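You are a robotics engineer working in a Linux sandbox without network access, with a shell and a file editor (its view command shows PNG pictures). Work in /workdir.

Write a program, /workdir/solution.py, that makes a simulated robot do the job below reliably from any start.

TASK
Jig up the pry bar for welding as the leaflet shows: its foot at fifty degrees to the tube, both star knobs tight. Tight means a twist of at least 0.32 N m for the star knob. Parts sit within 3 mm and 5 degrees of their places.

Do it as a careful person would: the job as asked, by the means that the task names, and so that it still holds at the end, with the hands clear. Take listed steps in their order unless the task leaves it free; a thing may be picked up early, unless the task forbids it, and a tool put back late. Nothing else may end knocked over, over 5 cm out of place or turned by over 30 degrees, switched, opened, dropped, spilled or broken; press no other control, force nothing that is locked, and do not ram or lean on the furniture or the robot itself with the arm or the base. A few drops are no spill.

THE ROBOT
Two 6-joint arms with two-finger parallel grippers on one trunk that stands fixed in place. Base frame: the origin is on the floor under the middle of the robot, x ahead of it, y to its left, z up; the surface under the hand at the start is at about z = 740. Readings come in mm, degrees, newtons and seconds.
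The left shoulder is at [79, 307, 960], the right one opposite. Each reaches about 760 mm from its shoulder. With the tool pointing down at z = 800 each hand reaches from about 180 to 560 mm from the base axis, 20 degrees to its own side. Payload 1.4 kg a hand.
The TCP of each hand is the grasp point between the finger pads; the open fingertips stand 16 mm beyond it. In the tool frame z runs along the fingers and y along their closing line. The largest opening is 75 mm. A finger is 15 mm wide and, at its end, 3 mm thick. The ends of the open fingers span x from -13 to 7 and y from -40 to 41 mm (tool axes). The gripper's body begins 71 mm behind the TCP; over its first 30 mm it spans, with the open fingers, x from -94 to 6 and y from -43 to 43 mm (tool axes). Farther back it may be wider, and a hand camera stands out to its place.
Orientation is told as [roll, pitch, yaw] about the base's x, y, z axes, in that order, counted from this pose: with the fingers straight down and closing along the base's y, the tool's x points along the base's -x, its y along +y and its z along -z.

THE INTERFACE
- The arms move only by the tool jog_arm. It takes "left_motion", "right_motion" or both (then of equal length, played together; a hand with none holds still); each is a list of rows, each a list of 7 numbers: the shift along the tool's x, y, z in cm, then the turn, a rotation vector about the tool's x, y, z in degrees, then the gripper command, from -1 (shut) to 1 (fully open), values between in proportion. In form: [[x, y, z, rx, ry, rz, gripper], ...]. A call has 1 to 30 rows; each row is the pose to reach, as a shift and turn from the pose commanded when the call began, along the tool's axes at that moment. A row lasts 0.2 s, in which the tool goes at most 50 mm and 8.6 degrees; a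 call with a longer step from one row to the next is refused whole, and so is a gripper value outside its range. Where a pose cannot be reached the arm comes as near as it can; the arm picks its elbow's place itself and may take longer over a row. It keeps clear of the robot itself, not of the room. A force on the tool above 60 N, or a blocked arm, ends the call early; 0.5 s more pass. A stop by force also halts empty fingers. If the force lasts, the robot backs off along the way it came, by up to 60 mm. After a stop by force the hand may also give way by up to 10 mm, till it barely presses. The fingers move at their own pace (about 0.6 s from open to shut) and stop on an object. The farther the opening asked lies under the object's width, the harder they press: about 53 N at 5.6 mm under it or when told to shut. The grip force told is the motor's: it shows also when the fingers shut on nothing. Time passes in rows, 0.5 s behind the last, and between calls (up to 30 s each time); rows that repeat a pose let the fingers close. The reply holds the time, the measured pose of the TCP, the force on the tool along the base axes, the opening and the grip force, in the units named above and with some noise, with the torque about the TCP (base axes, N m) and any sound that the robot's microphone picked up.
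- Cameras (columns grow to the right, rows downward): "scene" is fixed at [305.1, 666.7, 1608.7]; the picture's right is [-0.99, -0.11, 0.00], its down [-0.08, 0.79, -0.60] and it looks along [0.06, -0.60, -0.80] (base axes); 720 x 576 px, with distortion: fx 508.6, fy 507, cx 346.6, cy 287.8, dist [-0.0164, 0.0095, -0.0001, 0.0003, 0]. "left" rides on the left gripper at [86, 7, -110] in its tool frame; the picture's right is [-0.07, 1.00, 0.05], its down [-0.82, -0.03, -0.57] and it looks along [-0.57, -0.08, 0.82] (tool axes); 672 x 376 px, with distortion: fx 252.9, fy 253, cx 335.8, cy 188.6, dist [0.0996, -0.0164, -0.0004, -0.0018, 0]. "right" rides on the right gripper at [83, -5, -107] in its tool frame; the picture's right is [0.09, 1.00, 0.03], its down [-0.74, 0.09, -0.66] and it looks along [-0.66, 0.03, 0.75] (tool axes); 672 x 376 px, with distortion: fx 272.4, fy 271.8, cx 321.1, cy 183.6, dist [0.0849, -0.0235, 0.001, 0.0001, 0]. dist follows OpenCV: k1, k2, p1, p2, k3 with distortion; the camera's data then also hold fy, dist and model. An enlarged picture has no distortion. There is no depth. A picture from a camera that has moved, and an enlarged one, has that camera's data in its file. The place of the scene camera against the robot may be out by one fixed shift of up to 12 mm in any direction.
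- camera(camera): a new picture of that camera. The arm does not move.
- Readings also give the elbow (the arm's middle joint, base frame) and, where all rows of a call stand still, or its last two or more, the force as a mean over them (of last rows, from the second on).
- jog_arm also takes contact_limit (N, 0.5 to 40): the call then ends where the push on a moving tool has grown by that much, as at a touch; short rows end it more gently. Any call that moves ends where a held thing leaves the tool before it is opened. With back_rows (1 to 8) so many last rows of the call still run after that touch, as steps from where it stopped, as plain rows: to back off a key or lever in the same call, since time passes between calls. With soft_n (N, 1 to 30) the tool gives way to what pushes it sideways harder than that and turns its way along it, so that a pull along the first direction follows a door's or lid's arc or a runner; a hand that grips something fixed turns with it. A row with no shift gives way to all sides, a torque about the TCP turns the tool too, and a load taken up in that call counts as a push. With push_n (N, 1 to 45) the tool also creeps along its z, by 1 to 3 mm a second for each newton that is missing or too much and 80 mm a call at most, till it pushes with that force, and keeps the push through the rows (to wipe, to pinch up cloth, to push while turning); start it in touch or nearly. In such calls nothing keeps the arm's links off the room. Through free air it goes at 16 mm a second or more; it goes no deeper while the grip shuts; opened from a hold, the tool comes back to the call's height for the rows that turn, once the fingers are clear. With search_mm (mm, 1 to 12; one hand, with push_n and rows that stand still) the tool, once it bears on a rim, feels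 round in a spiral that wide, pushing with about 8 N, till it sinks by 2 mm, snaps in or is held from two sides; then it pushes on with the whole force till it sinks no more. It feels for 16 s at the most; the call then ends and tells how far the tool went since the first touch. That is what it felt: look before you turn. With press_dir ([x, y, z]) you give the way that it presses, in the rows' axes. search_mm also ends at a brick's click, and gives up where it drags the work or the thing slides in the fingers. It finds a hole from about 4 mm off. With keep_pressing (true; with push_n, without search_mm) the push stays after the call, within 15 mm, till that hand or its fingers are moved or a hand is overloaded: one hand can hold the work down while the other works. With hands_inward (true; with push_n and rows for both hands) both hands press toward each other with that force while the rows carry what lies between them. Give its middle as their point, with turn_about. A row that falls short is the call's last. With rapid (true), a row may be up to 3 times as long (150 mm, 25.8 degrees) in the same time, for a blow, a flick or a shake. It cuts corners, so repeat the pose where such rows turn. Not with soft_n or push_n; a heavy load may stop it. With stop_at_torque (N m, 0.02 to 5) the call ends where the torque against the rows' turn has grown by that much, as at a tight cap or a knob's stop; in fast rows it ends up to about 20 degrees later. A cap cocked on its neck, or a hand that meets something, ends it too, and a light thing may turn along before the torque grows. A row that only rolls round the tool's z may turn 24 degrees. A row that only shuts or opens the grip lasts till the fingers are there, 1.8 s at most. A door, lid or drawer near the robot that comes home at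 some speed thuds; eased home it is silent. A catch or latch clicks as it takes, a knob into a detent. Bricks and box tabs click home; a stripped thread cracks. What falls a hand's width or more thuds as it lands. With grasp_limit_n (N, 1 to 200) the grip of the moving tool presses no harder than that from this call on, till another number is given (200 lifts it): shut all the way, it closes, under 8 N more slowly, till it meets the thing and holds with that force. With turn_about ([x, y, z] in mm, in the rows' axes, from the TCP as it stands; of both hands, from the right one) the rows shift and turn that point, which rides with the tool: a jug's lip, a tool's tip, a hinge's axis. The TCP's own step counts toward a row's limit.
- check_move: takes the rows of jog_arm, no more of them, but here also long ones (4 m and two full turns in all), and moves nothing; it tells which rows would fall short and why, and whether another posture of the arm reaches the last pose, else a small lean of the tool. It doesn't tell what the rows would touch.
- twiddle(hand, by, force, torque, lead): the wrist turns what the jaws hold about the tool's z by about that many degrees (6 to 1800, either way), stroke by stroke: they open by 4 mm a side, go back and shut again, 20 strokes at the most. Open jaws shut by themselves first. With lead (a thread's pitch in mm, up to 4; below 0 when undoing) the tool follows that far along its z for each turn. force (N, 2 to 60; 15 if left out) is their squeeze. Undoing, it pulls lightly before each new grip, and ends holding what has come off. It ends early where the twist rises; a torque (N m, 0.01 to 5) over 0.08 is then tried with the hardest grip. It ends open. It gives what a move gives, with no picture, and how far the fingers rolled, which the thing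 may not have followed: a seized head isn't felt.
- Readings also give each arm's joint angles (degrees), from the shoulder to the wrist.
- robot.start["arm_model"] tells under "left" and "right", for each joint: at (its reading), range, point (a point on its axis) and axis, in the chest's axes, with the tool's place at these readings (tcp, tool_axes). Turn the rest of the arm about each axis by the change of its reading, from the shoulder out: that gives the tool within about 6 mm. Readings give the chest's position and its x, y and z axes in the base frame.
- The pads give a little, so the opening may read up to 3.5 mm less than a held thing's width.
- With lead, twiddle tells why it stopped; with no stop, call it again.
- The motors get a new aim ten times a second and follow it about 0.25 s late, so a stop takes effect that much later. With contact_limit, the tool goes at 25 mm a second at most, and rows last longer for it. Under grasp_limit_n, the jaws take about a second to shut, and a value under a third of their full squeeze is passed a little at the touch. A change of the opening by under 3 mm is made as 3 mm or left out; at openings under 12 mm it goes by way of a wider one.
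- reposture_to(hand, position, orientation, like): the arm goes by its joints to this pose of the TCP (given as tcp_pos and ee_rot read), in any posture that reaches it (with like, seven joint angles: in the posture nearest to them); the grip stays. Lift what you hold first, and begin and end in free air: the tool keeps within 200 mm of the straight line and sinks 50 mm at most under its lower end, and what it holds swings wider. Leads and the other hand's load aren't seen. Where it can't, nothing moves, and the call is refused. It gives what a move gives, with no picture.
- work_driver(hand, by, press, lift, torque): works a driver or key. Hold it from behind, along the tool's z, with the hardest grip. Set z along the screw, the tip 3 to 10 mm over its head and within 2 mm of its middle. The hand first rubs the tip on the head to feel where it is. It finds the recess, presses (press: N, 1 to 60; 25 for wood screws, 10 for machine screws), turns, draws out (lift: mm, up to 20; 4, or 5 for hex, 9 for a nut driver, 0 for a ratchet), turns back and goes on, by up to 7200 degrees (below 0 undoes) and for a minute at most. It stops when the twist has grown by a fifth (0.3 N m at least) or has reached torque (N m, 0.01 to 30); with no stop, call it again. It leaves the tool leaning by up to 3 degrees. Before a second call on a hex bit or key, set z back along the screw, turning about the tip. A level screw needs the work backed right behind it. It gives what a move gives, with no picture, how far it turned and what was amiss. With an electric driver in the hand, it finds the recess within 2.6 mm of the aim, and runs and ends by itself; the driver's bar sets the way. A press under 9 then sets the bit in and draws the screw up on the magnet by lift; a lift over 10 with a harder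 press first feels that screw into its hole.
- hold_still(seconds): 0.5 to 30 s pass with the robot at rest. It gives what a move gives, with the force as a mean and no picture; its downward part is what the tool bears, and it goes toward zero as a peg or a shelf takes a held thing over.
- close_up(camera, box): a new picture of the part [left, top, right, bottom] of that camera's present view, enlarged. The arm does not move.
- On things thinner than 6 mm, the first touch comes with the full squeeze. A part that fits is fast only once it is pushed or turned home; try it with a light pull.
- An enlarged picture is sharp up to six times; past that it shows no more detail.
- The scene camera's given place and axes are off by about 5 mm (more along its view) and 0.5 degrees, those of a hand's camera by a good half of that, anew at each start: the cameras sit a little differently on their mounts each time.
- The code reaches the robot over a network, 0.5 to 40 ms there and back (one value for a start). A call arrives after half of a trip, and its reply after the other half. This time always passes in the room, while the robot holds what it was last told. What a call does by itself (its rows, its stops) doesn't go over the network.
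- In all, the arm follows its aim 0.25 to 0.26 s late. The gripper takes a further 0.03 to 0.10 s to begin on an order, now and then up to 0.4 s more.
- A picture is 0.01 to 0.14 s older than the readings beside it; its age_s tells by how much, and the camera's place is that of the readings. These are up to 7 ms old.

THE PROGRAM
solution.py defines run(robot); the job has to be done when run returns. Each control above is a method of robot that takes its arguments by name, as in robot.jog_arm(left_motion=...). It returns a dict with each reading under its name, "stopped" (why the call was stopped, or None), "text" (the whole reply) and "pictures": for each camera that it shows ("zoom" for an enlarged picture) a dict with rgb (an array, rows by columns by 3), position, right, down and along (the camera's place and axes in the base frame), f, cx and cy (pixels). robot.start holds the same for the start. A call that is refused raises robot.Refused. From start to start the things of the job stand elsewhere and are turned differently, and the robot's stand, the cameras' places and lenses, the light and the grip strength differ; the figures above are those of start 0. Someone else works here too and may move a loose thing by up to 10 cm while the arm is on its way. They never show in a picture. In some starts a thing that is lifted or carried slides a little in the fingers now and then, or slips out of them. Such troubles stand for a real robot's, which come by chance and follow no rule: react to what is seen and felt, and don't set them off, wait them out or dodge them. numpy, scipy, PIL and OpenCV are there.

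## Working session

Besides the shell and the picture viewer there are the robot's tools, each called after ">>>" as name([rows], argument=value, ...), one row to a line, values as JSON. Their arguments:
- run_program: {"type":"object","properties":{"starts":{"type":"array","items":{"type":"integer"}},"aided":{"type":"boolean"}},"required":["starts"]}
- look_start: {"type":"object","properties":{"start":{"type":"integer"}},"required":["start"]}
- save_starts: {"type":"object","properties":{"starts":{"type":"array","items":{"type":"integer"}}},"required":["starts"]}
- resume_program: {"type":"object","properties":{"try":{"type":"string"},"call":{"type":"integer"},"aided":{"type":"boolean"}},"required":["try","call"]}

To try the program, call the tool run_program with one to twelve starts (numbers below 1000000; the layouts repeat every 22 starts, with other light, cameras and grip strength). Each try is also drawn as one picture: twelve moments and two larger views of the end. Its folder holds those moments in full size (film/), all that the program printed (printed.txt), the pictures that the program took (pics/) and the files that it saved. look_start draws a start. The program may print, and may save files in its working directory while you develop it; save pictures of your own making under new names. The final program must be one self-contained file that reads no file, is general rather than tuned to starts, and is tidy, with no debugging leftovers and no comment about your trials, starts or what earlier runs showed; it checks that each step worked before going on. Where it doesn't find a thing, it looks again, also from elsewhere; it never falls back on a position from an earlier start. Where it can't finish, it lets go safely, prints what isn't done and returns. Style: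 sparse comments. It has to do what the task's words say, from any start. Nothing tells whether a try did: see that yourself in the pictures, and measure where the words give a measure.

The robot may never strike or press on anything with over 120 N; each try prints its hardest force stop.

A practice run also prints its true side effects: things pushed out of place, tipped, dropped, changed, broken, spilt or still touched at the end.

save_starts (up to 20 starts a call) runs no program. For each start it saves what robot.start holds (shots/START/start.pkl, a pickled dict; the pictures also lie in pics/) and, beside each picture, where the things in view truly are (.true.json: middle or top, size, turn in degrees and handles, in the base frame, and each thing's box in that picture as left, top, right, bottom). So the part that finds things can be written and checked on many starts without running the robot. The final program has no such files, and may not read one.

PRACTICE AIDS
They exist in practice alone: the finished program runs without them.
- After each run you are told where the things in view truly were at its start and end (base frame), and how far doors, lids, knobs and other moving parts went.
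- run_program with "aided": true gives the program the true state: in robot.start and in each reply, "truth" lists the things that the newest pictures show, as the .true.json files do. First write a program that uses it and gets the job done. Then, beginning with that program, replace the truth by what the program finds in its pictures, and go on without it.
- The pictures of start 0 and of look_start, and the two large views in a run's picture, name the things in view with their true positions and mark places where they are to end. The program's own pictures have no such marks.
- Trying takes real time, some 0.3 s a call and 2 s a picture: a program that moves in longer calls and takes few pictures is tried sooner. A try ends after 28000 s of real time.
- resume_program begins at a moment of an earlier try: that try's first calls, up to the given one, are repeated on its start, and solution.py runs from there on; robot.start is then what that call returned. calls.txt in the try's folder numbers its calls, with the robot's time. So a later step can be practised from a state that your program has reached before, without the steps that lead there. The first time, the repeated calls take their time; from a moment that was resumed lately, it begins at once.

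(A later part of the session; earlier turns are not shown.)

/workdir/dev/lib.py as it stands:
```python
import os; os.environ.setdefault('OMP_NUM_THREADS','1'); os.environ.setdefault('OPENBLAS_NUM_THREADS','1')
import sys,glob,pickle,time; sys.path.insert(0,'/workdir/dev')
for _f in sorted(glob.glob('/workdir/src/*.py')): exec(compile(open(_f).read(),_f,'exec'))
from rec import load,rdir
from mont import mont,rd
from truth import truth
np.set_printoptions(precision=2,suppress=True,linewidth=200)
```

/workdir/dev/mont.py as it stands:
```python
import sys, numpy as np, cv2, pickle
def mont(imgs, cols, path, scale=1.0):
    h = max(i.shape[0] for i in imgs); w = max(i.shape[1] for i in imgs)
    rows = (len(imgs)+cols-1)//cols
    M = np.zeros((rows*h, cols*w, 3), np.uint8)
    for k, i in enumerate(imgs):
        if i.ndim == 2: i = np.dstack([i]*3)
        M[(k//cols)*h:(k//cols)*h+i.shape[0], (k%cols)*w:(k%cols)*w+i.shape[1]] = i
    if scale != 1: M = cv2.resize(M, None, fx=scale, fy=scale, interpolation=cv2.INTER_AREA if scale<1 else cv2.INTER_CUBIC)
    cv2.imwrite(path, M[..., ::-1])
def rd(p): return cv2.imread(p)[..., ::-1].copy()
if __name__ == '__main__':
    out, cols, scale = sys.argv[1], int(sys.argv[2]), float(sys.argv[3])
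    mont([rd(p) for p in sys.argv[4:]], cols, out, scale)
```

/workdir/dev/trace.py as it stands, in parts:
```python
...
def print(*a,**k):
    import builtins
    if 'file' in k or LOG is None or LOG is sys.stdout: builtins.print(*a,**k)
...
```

```bash
cd /workdir; cd dev; python score.py - <<'EOF'
163 plate 517 119 771 -89 pin 467 295 765 136 pin 487 -31 765 -51 pin 432 33 765 -78 saddle 470 152 763 91 strap 504 240 774 -89 saddle 468 239 763 -89 strap 505 153 774 -89 chill 471 89 757 -107 block 527 4 762 -89 tube 470 141 779 -89 sleeve 471 89 786 48 foot 486 -13 777 -39 knob 509 240 809 -173 knob 510 153 809 38
164 plate 525 102 788 -74 pin 466 -4 782 -69 pin 535 -51 782 -169 pin 431 260 782 -127 saddle 447 206 780 -74 strap 481 216 791 -74 saddle 471 123 780 106 strap 506 132 791 -74 chill 488 62 774 -170 block 565 -6 779 -74 tube 474 113 797 -74 sleeve 489 62 804 -17 foot 531 -34 794 -24 knob 486 217 826 61 knob 510 133 826 92
165 plate 465 38 781 94 pin 526 -140 776 -121 pin 488 195 774 -147 pin 548 132 774 -85 saddle 516 7 773 94 strap 485 -85 785 94 saddle 522 -83 774 -86 strap 479 5 784 94 block 449 156 772 94 tube 515 18 790 94 sleeve 511 72 797 -15 foot 490 177 787 144 knob 474 4 821 85 knob 480 -86 821 -112
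166 plate 404 225 780 -89 pin 355 403 774 148 pin 317 139 774 -126 pin 372 74 774 -93 saddle 357 259 773 -89 strap 393 259 783 -89 saddle 356 347 772 91 strap 391 347 783 -90 chill 357 195 766 22 block 413 110 772 -89 tube 357 249 789 -89 sleeve 358 197 796 8 foot 372 93 786 -39 knob 396 347 819 44 knob 397 259 819 167
167 plate 497 126 783 -77 pin 433 24 777 45 pin 499 -27 777 -103 pin 413 286 777 37 saddle 445 148 775 104 strap 479 156 786 -77 saddle 425 232 775 104 strap 459 240 786 -77 chill 459 87 769 48 block 531 16 774 -77 tube 448 138 791 -76 sleeve 460 89 798 95 foot 495 -9 789 -27 knob 465 241 821 32 knob 484 157 821 -42
168 plate 515 20 773 -103 pin 451 -117 766 111 pin 509 200 766 20 pin 414 -43 766 -7 saddle 497 146 765 78 strap 531 138 775 -103 saddle 478 62 765 -102 strap 513 55 775 -103 chill 465 2 759 68 block 498 -93 764 -103 tube 476 53 781 -103 sleeve 465 3 788 -26 foot 455 -99 778 -53 knob 536 137 810 35 knob 517 54 810 53
EOF
cd ..; ls runs/057_start165; cat runs/057_start165/printed.txt; head -c 1500 runs/057_start165/calls.txt
```

```text
163 14 max 0.8 tilt 0 tu 0.3,0.0,-0.8/0 sl 0.2,0.0,-0.5/0 fo -0.5,-0.1,0.2/0 st 0.3/0 0.6/0 kz -0.2 -0.2
164 14 max 1.3 tilt 0 tu -1.3,0.4,0.2/0 sl -0.4,0.7,0.4/0 fo 0.8,0.2,0.2/0 st 0.3/0 0.5/0 kz -0.3 -0.3
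165 13 max 1.2 tilt 0 tu -0.1,-0.1,-0.4/0 sl 0.3,0.0,-0.4/0 fo -0.2,-0.6,-0.4/0 st 0.8/0 0.8/0 kz 0.2 0.2
166 14 max 1.9 tilt 0 tu -1.1,0.5,-0.2/0 sl -1.6,1.1,-0.0/0 fo -0.4,1.1,-0.2/0 st 0.6/0 0.7/-1 kz 0.2 0.2
167 14 max 2.4 tilt 0 tu -0.5,0.8,-0.7/1 sl -1.8,1.5,-0.5/0 fo -0.4,0.5,0.2/0 st 0.6/0 1.1/0 kz 0.1 0.1
168 14 max 1.3 tilt 0 tu -1.1,0.1,-0.1/0 sl -1.2,0.3,0.2/0 fo -0.8,0.4,-0.1/0 st 0.5/0 0.7/0 kz -0.0 -0.0
calls.txt
film
film.png
pics
printed.txt
solution.py
Setback: no chill can be brought to its place.
Setback: the chill is hemmed in.
Setback: the chill is hemmed in.
Setback: no chill can be brought to its place.
Setback: something keeps the fingers from the pin.
The pry bar is jigged up.
1 1.9 s jog_arm
2 4.0 s jog_arm
3 4.0 s close_up
4 4.2 s close_up
5 4.3 s close_up
6 5.3 s close_up
7 5.4 s close_up
8 9.6 s jog_arm
9 9.6 s close_up
10 9.9 s close_up
11 14.3 s jog_arm
12 14.3 s close_up
13 14.6 s close_up
14 18.9 s jog_arm
15 22.6 s jog_arm
16 22.6 s close_up
17 22.9 s close_up
18 25.5 s jog_arm
19 25.5 s close_up
20 28.7 s jog_arm
21 28.7 s close_up
22 34.8 s jog_arm
23 34.8 s close_up
24 37.8 s jog_arm
25 37.8 s close_up
26 42.2 s jog_arm
27 46.1 s jog_arm
28 46.2 s close_up
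29 50.1 s jog_arm
30 53.1 s jog_arm
31 53.1 s close_up
32 53.4 s close_up
33 57.6 s jog_arm
34 57.6 s close_up
35 57.9 s close_up
36 62.4 s jog_arm
37 66.3 s jog_arm
38 66.3 s close_up
39 66.6 s close_up
40 71.2 s jog_arm
41 75.4 s jog_arm
42 75.4 s close_up
43 79.8 s jog_arm
44 83.5 s jog_arm
45 83.5 s close_up
46 89.7 s jog_arm
47 89.7 s close_up
48 96.6 s jog_arm
49 96.6 s close_up
50 99.7 s jog_arm
51 99.8 s close_up
52 103.7 s jog_arm
53 105.5 s close_up
54 105.6 s close_up
55 105.6 s close_up
56 105.7 s close_up
57 105.7 s close_up
58 105.8 s close_up
59 105.8 s close_up
60 105.9 s close_up
61 109.3 s jog_arm
62 109.3 s close_up
63 113.9 s jog_arm
64 113.9 s close_up
65 115.5 s jog_arm
66 115.5 s close_up
67 117.8 s jog_arm
68 117.8 s close_up
69 122.6 s jog_arm
70 122.6 s close_up
71 124.8 s jog_arm
72 124.8 s close_up
73 127.2 s jog_arm
74 127.2 s close_up
75 132.8 s jog_arm
76 132.8 s close_up
77 138.3 s jog_arm
78 141.1 s jog_arm
79 141.1 s close_up
80 143.1 s jog_arm
81 143
```

View /workdir/runs/057_start165/film.png

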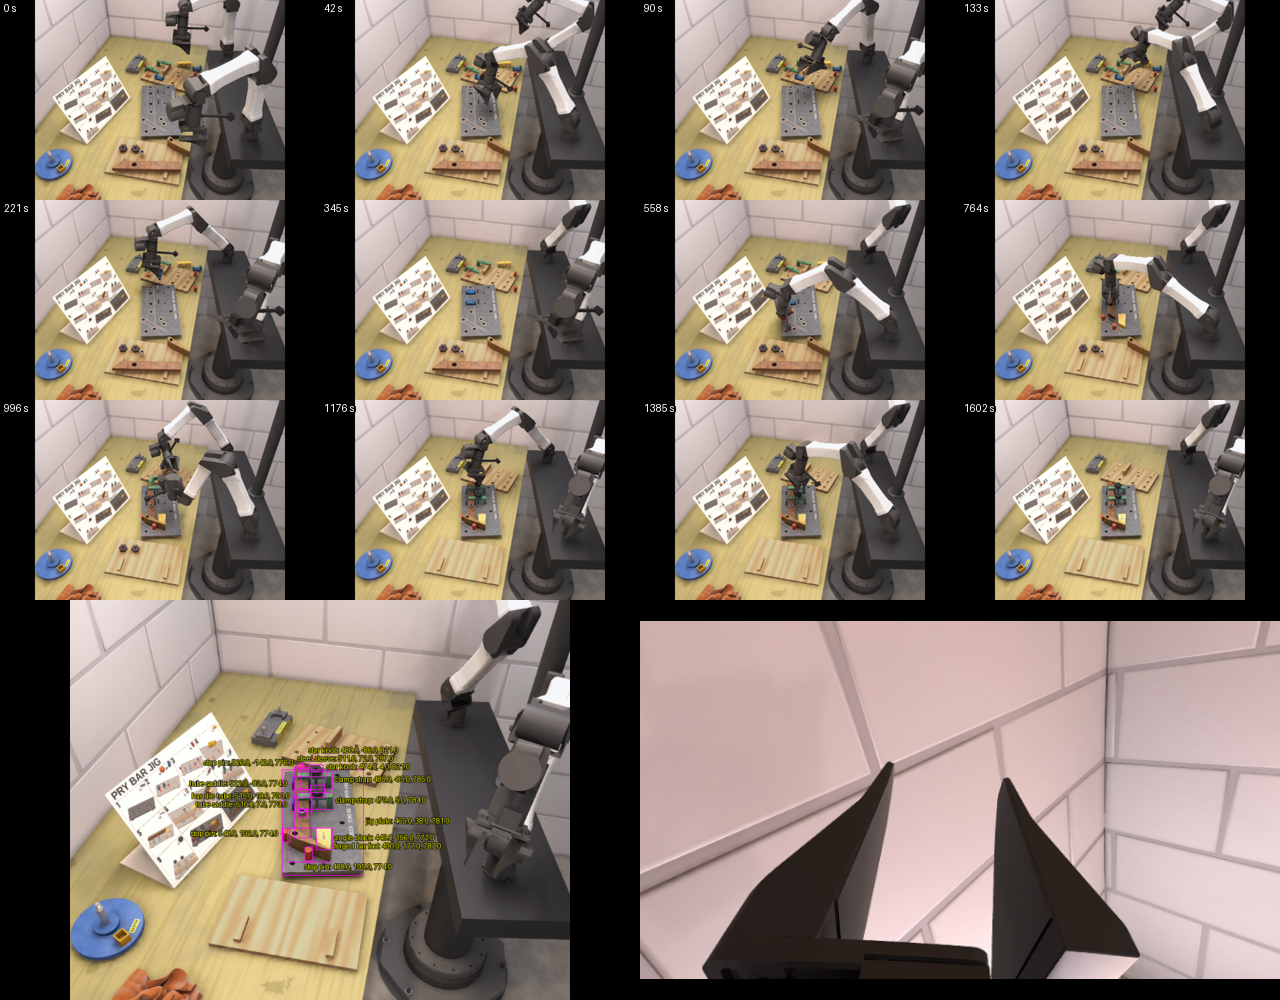

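```bash
cd /workdir; ls runs/057_start165/film; ls runs/056_start156/film runs/056_start162/film; cat dev/pic.py; ls runs/057_start165/pics | wc -l;  ls runs/057_start165/pics | tail -30
```

```text
00_0s.png
01_42s.png
02_90s.png
03_133s.png
04_221s.png
05_345s.png
06_558s.png
07_764s.png
08_996s.png
09_1176s.png
10_1385s.png
11_1602s.png
"""pic.py RUN_startX cols scale call... : montage of the pictures of these calls (unaided runs)"""
import sys,glob,os,cv2; sys.path.insert(0,'/workdir/dev')
from mont import mont,rd
d='/workdir/runs/'+sys.argv[1]
calls=[int(l.split()[0]) for l in open(d+'/calls.txt') if l.split()[-1] in('close_up','camera')]
pics=sorted((p for p in glob.glob(d+'/pics/*.png') if not os.path.basename(p).startswith('000')),key=lambda p:int(os.path.basename(p).split('_')[0]))
print(len(calls),len(pics)); m=dict(zip(calls[::-1],pics[::-1])); ims=[]
for c in sys.argv[4:]:
    im=rd(m[int(c)]); im=cv2.resize(im,(im.shape[1]*376//im.shape[0],376)); cv2.putText(im,c,(5,35),0,1.3,(255,255,0),3); ims.append(im)
mont(ims,int(sys.argv[2]),'/tmp/m.png',float(sys.argv[3]))
954
969_zoom.json
969_zoom.png
971_zoom.json
971_zoom.png
972_zoom.json
972_zoom.png
974_zoom.json
974_zoom.png
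975_zoom.json
975_zoom.png
977_zoom.json
977_zoom.png
978_zoom.json
978_zoom.png
980_zoom.json
980_zoom.png
981_zoom.json
981_zoom.png
986_zoom.json
986_zoom.png
987_zoom.json
987_zoom.png
989_zoom.json
989_zoom.png
990_zoom.json
990_zoom.png
996_zoom.json
996_zoom.png
997_zoom.json
997_zoom.pngls: cannot access 'runs/056_start156/film': No such file or directory
ls: cannot access 'runs/056_start162/film': No such file or directory
```

```bash
cd /workdir; ls runs | tail -30; ls runs/056* 2>/dev/null | head -30; python - <<'EOF'
import cv2,numpy as np
ims=[]
for n in ['05_345s','06_558s','07_764s','11_1602s']:
    im=cv2.imread('runs/057_start165/film/%s.png'%n); print(im.shape)
    h,w=im.shape[:2]
    c=im[int(.36*h):int(.76*h),int(.36*w):int(.66*w)]
    ims.append(cv2.resize(c,(400,int(400*c.shape[0]/c.shape[1])),interpolation=cv2.INTER_CUBIC))
cv2.imwrite('/tmp/m.png',np.hstack(ims))
EOF
```

```text
053_start153
053_start154
054_start150
054_start172
054_start200
054_start201
054_start202
054_start203
054_start204
055_start150
055_start205
055_start206
055_start207
055_start208
055_start209
055_start210
055_start216
056_start156
056_start157
056_start158
056_start159
056_start160
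056_start161
056_start162
057_start163
057_start164
057_start165
057_start166
057_start167
057_start168
runs/056_start156:
calls.txt
film.png
printed.txt
solution.py

runs/056_start157:
calls.txt
film.png
printed.txt
solution.py

runs/056_start158:
calls.txt
film.png
printed.txt
solution.py

runs/056_start159:
calls.txt
film.png
printed.txt
solution.py

runs/056_start160:
calls.txt
film.png
printed.txt
solution.py

(400, 640, 3)
(400, 640, 3)
(400, 640, 3)
(400, 640, 3)
```

View /tmp/m.png

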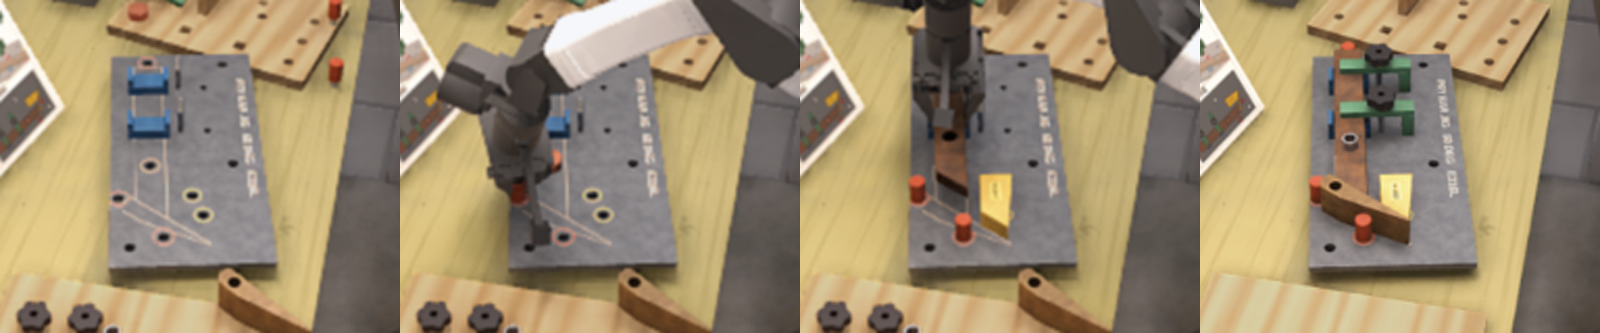

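```bash
cd /workdir; python - <<'EOF'
import cv2,numpy as np
rows=[]
for s in (156,162):
    im=cv2.imread('runs/056_start%d/film.png'%s)
    rows.append(cv2.resize(im[200:400],None,fx=1.5,fy=1.5,interpolation=cv2.INTER_CUBIC))
cv2.imwrite('/tmp/m.png',np.vstack(rows))
EOF
cmp solution.py runs/057_start168/solution.py && cmp solution.py runs/056_start156/solution.py && echo same-as-tried
grep -n "^import\|^from" solution.py; grep -n "open(\|pickle\|truth\|imwrite\|np\.load\|np\.save\|os\.\|print(" solution.py; grep -c "#" solution.py; grep -n "TIGHT" solution.py; cat runs/056_start1*/printed.txt runs/057*/printed.txt | sort | uniq -c; grep -l Setback runs/05[67]*/printed.txt
```

```text
same-as-tried
1:import collections
2:import contextlib
3:import functools
4:import itertools
5:import operator
7:import cv2
8:import numpy as np
9:from scipy import ndimage
10:from scipy.linalg import block_diag
11:from scipy.spatial import ConvexHull, cKDTree
12:from scipy.spatial.transform import Rotation
1295:    def open(self, opening):
2197:        arm.open(opening)
2207:        arm.open(opening)
2220:        arm.open(0)
2253:        arm.open(0)
2279:        arm.open(OPEN)
2300:        arm.open(OPEN)
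2431:                arm.open(opening)
2440:                arm.open(0)
2477:        arm.open(opening)
2490:                arm.open(opening)
2498:        arm.open(0)
2843:                print(f"Setback: {trouble}.")
2866:    print("Not done: " + "; ".join(job.undone()) + "." if job.undone() else "The pry bar is jigged up.")
24
      2 Setback: no chill can be brought to its place.
      1 Setback: no knob is to be seen.
      1 Setback: something holds the left hand up.
      1 Setback: something keeps the fingers from the knob.
      2 Setback: something keeps the fingers from the pin.
      2 Setback: the chill is hemmed in.
      1 Setback: the tube sits 6.5 mm and 10.7 degrees off.
     13 The pry bar is jigged up.
runs/056_start156/printed.txt
runs/056_start159/printed.txt
runs/056_start160/printed.txt
runs/057_start163/printed.txt
runs/057_start165/printed.txt
runs/057_start167/printed.txt
```

View /tmp/m.png

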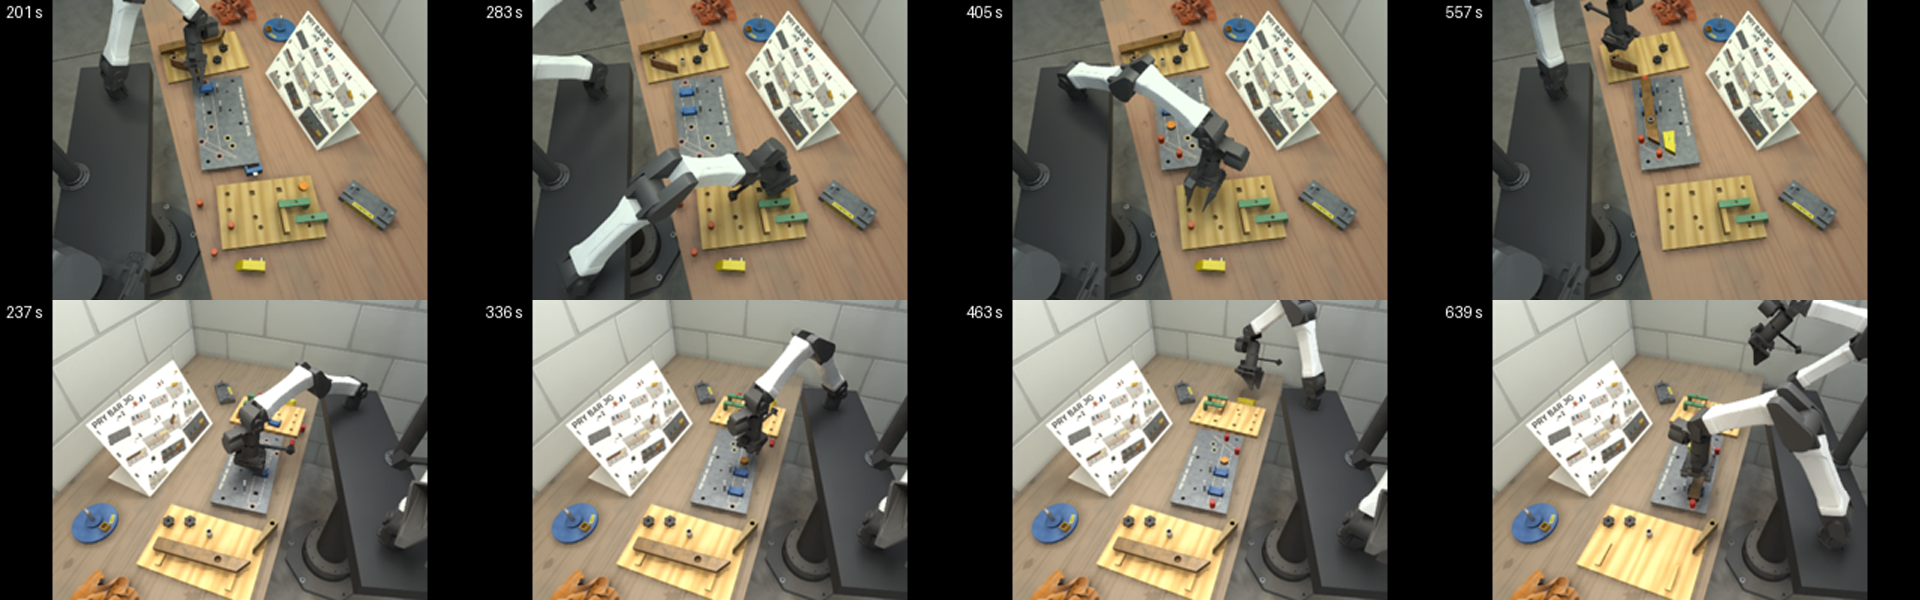

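```bash
cd /workdir; grep -n -i "torque" solution.py; n=$(grep -n "def tighten" solution.py | cut -d: -f1); sed -n "${n},$((n+62))p" solution.py
```

```text
2091:THREAD_PITCH, SNUG_TORQUE, FINAL_TORQUE, PROOF_TORQUE = 1.25, 0.25, 0.7, 0.5
2501:        if not arm.send(q[1:], stop_at_torque=SNUG_TORQUE):
2504:        if not len(rest) or not arm.send(arm.rows(rest[:10], turn=3.2), stop_at_torque=FINAL_TORQUE):
2507:        torque = arm.reply[arm.side + "_ft_torque"][2]
2509:        return torque > PROOF_TORQUE
    def tighten(self, place):
        knob, seat = self.filled[place], place._replace(height=KNOB_SEAT)
        self.room.seated.remove(knob)
        try:
            arm = self.hands.screw(knob, self.goals(seat)[0])
            self.hands.look_at(knob, arm, np.diag([1, 1, 0.05, 1, 1, 0.003]))
            if not self.verify(knob, seat, arm):
                raise Trouble("the knob binds before it is down on its strap")
            self.accept(knob, seat)
            self.filled[place] = self.filled.pop(seat)
            self.tight.add(place)
        finally:
            self.room.seated = list(self.filled.values())

    def review(self):
        """Looks whether all that was seated still sits in its place."""
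        room, views = self.room, self.hands.follow_jig()
        for place, part in list(self.filled.items()):
            fit = max((Fit([part], views, room.standing(part), FLAT, reaches) for reaches in ((2, 1), (8, 4, 2, 1))),
                      key=SUPPORT)
            seen = Thing(part.kind, part.shape, fit.T)
            if part.kind != "knob" and fit.expected.sum() > 0.4 * part.shape.aspects[3].mean():
                if fit.support < 0.35 or norm(seen.centre - part.centre) > (1.8 if self.sits(seen, place) else 0.9):
                    self.vacate(place)
                    if any(self.verify(part, place) for _ in range(3 if self.covered(place) else 1)):
                        self.accept(part, place)

    def relieve_pins(self):
        """Where a stop pin leans in its hole, has the part that presses on it set anew instead."""
        for place, pressing in PRESSED_BY.items():
            if place not in self.filled and self.roughly_in(place) and self.roughly_in(pressing):
                self.accept(self.roughly_in(place)[0], place)
                self.vacate(pressing)

    def recover(self, trouble, count):
        lost = isinstance(trouble, Lost) and trouble.part in self.loose_parts()
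        if self.holder() and (lost or count % 3 == 0):
            self.put_aside()
        if lost:
            self.room.parts.remove(trouble.part)
            self.look_round(trouble.part.centre, 100 + trouble.part.shape.radius / 2)

    def advance(self):
        """Does the next thing that the leaflet asks for; tells whether there was one."""
        if not self.hands:
            self.get_ready()
        if not self.holder():
            self.review()
            self.relieve_pins()
        for step in STEPS:
            places = [place for place in step if place not in self.filled]
            if any(self.covered(place) and (place != TUBE or self.tight) for place in places):
                return False
            if places:
                self.fit_one(places)
                return True
        for place in KNOBS:
            if place not in self.tight:
                self.tighten(place)
                return True
        for board in self.displaced_boards():
            self.hands.tow(board, (self.board_home - board.centre) * (1, 1, 0))
        return bool(self.displaced_boards())
```

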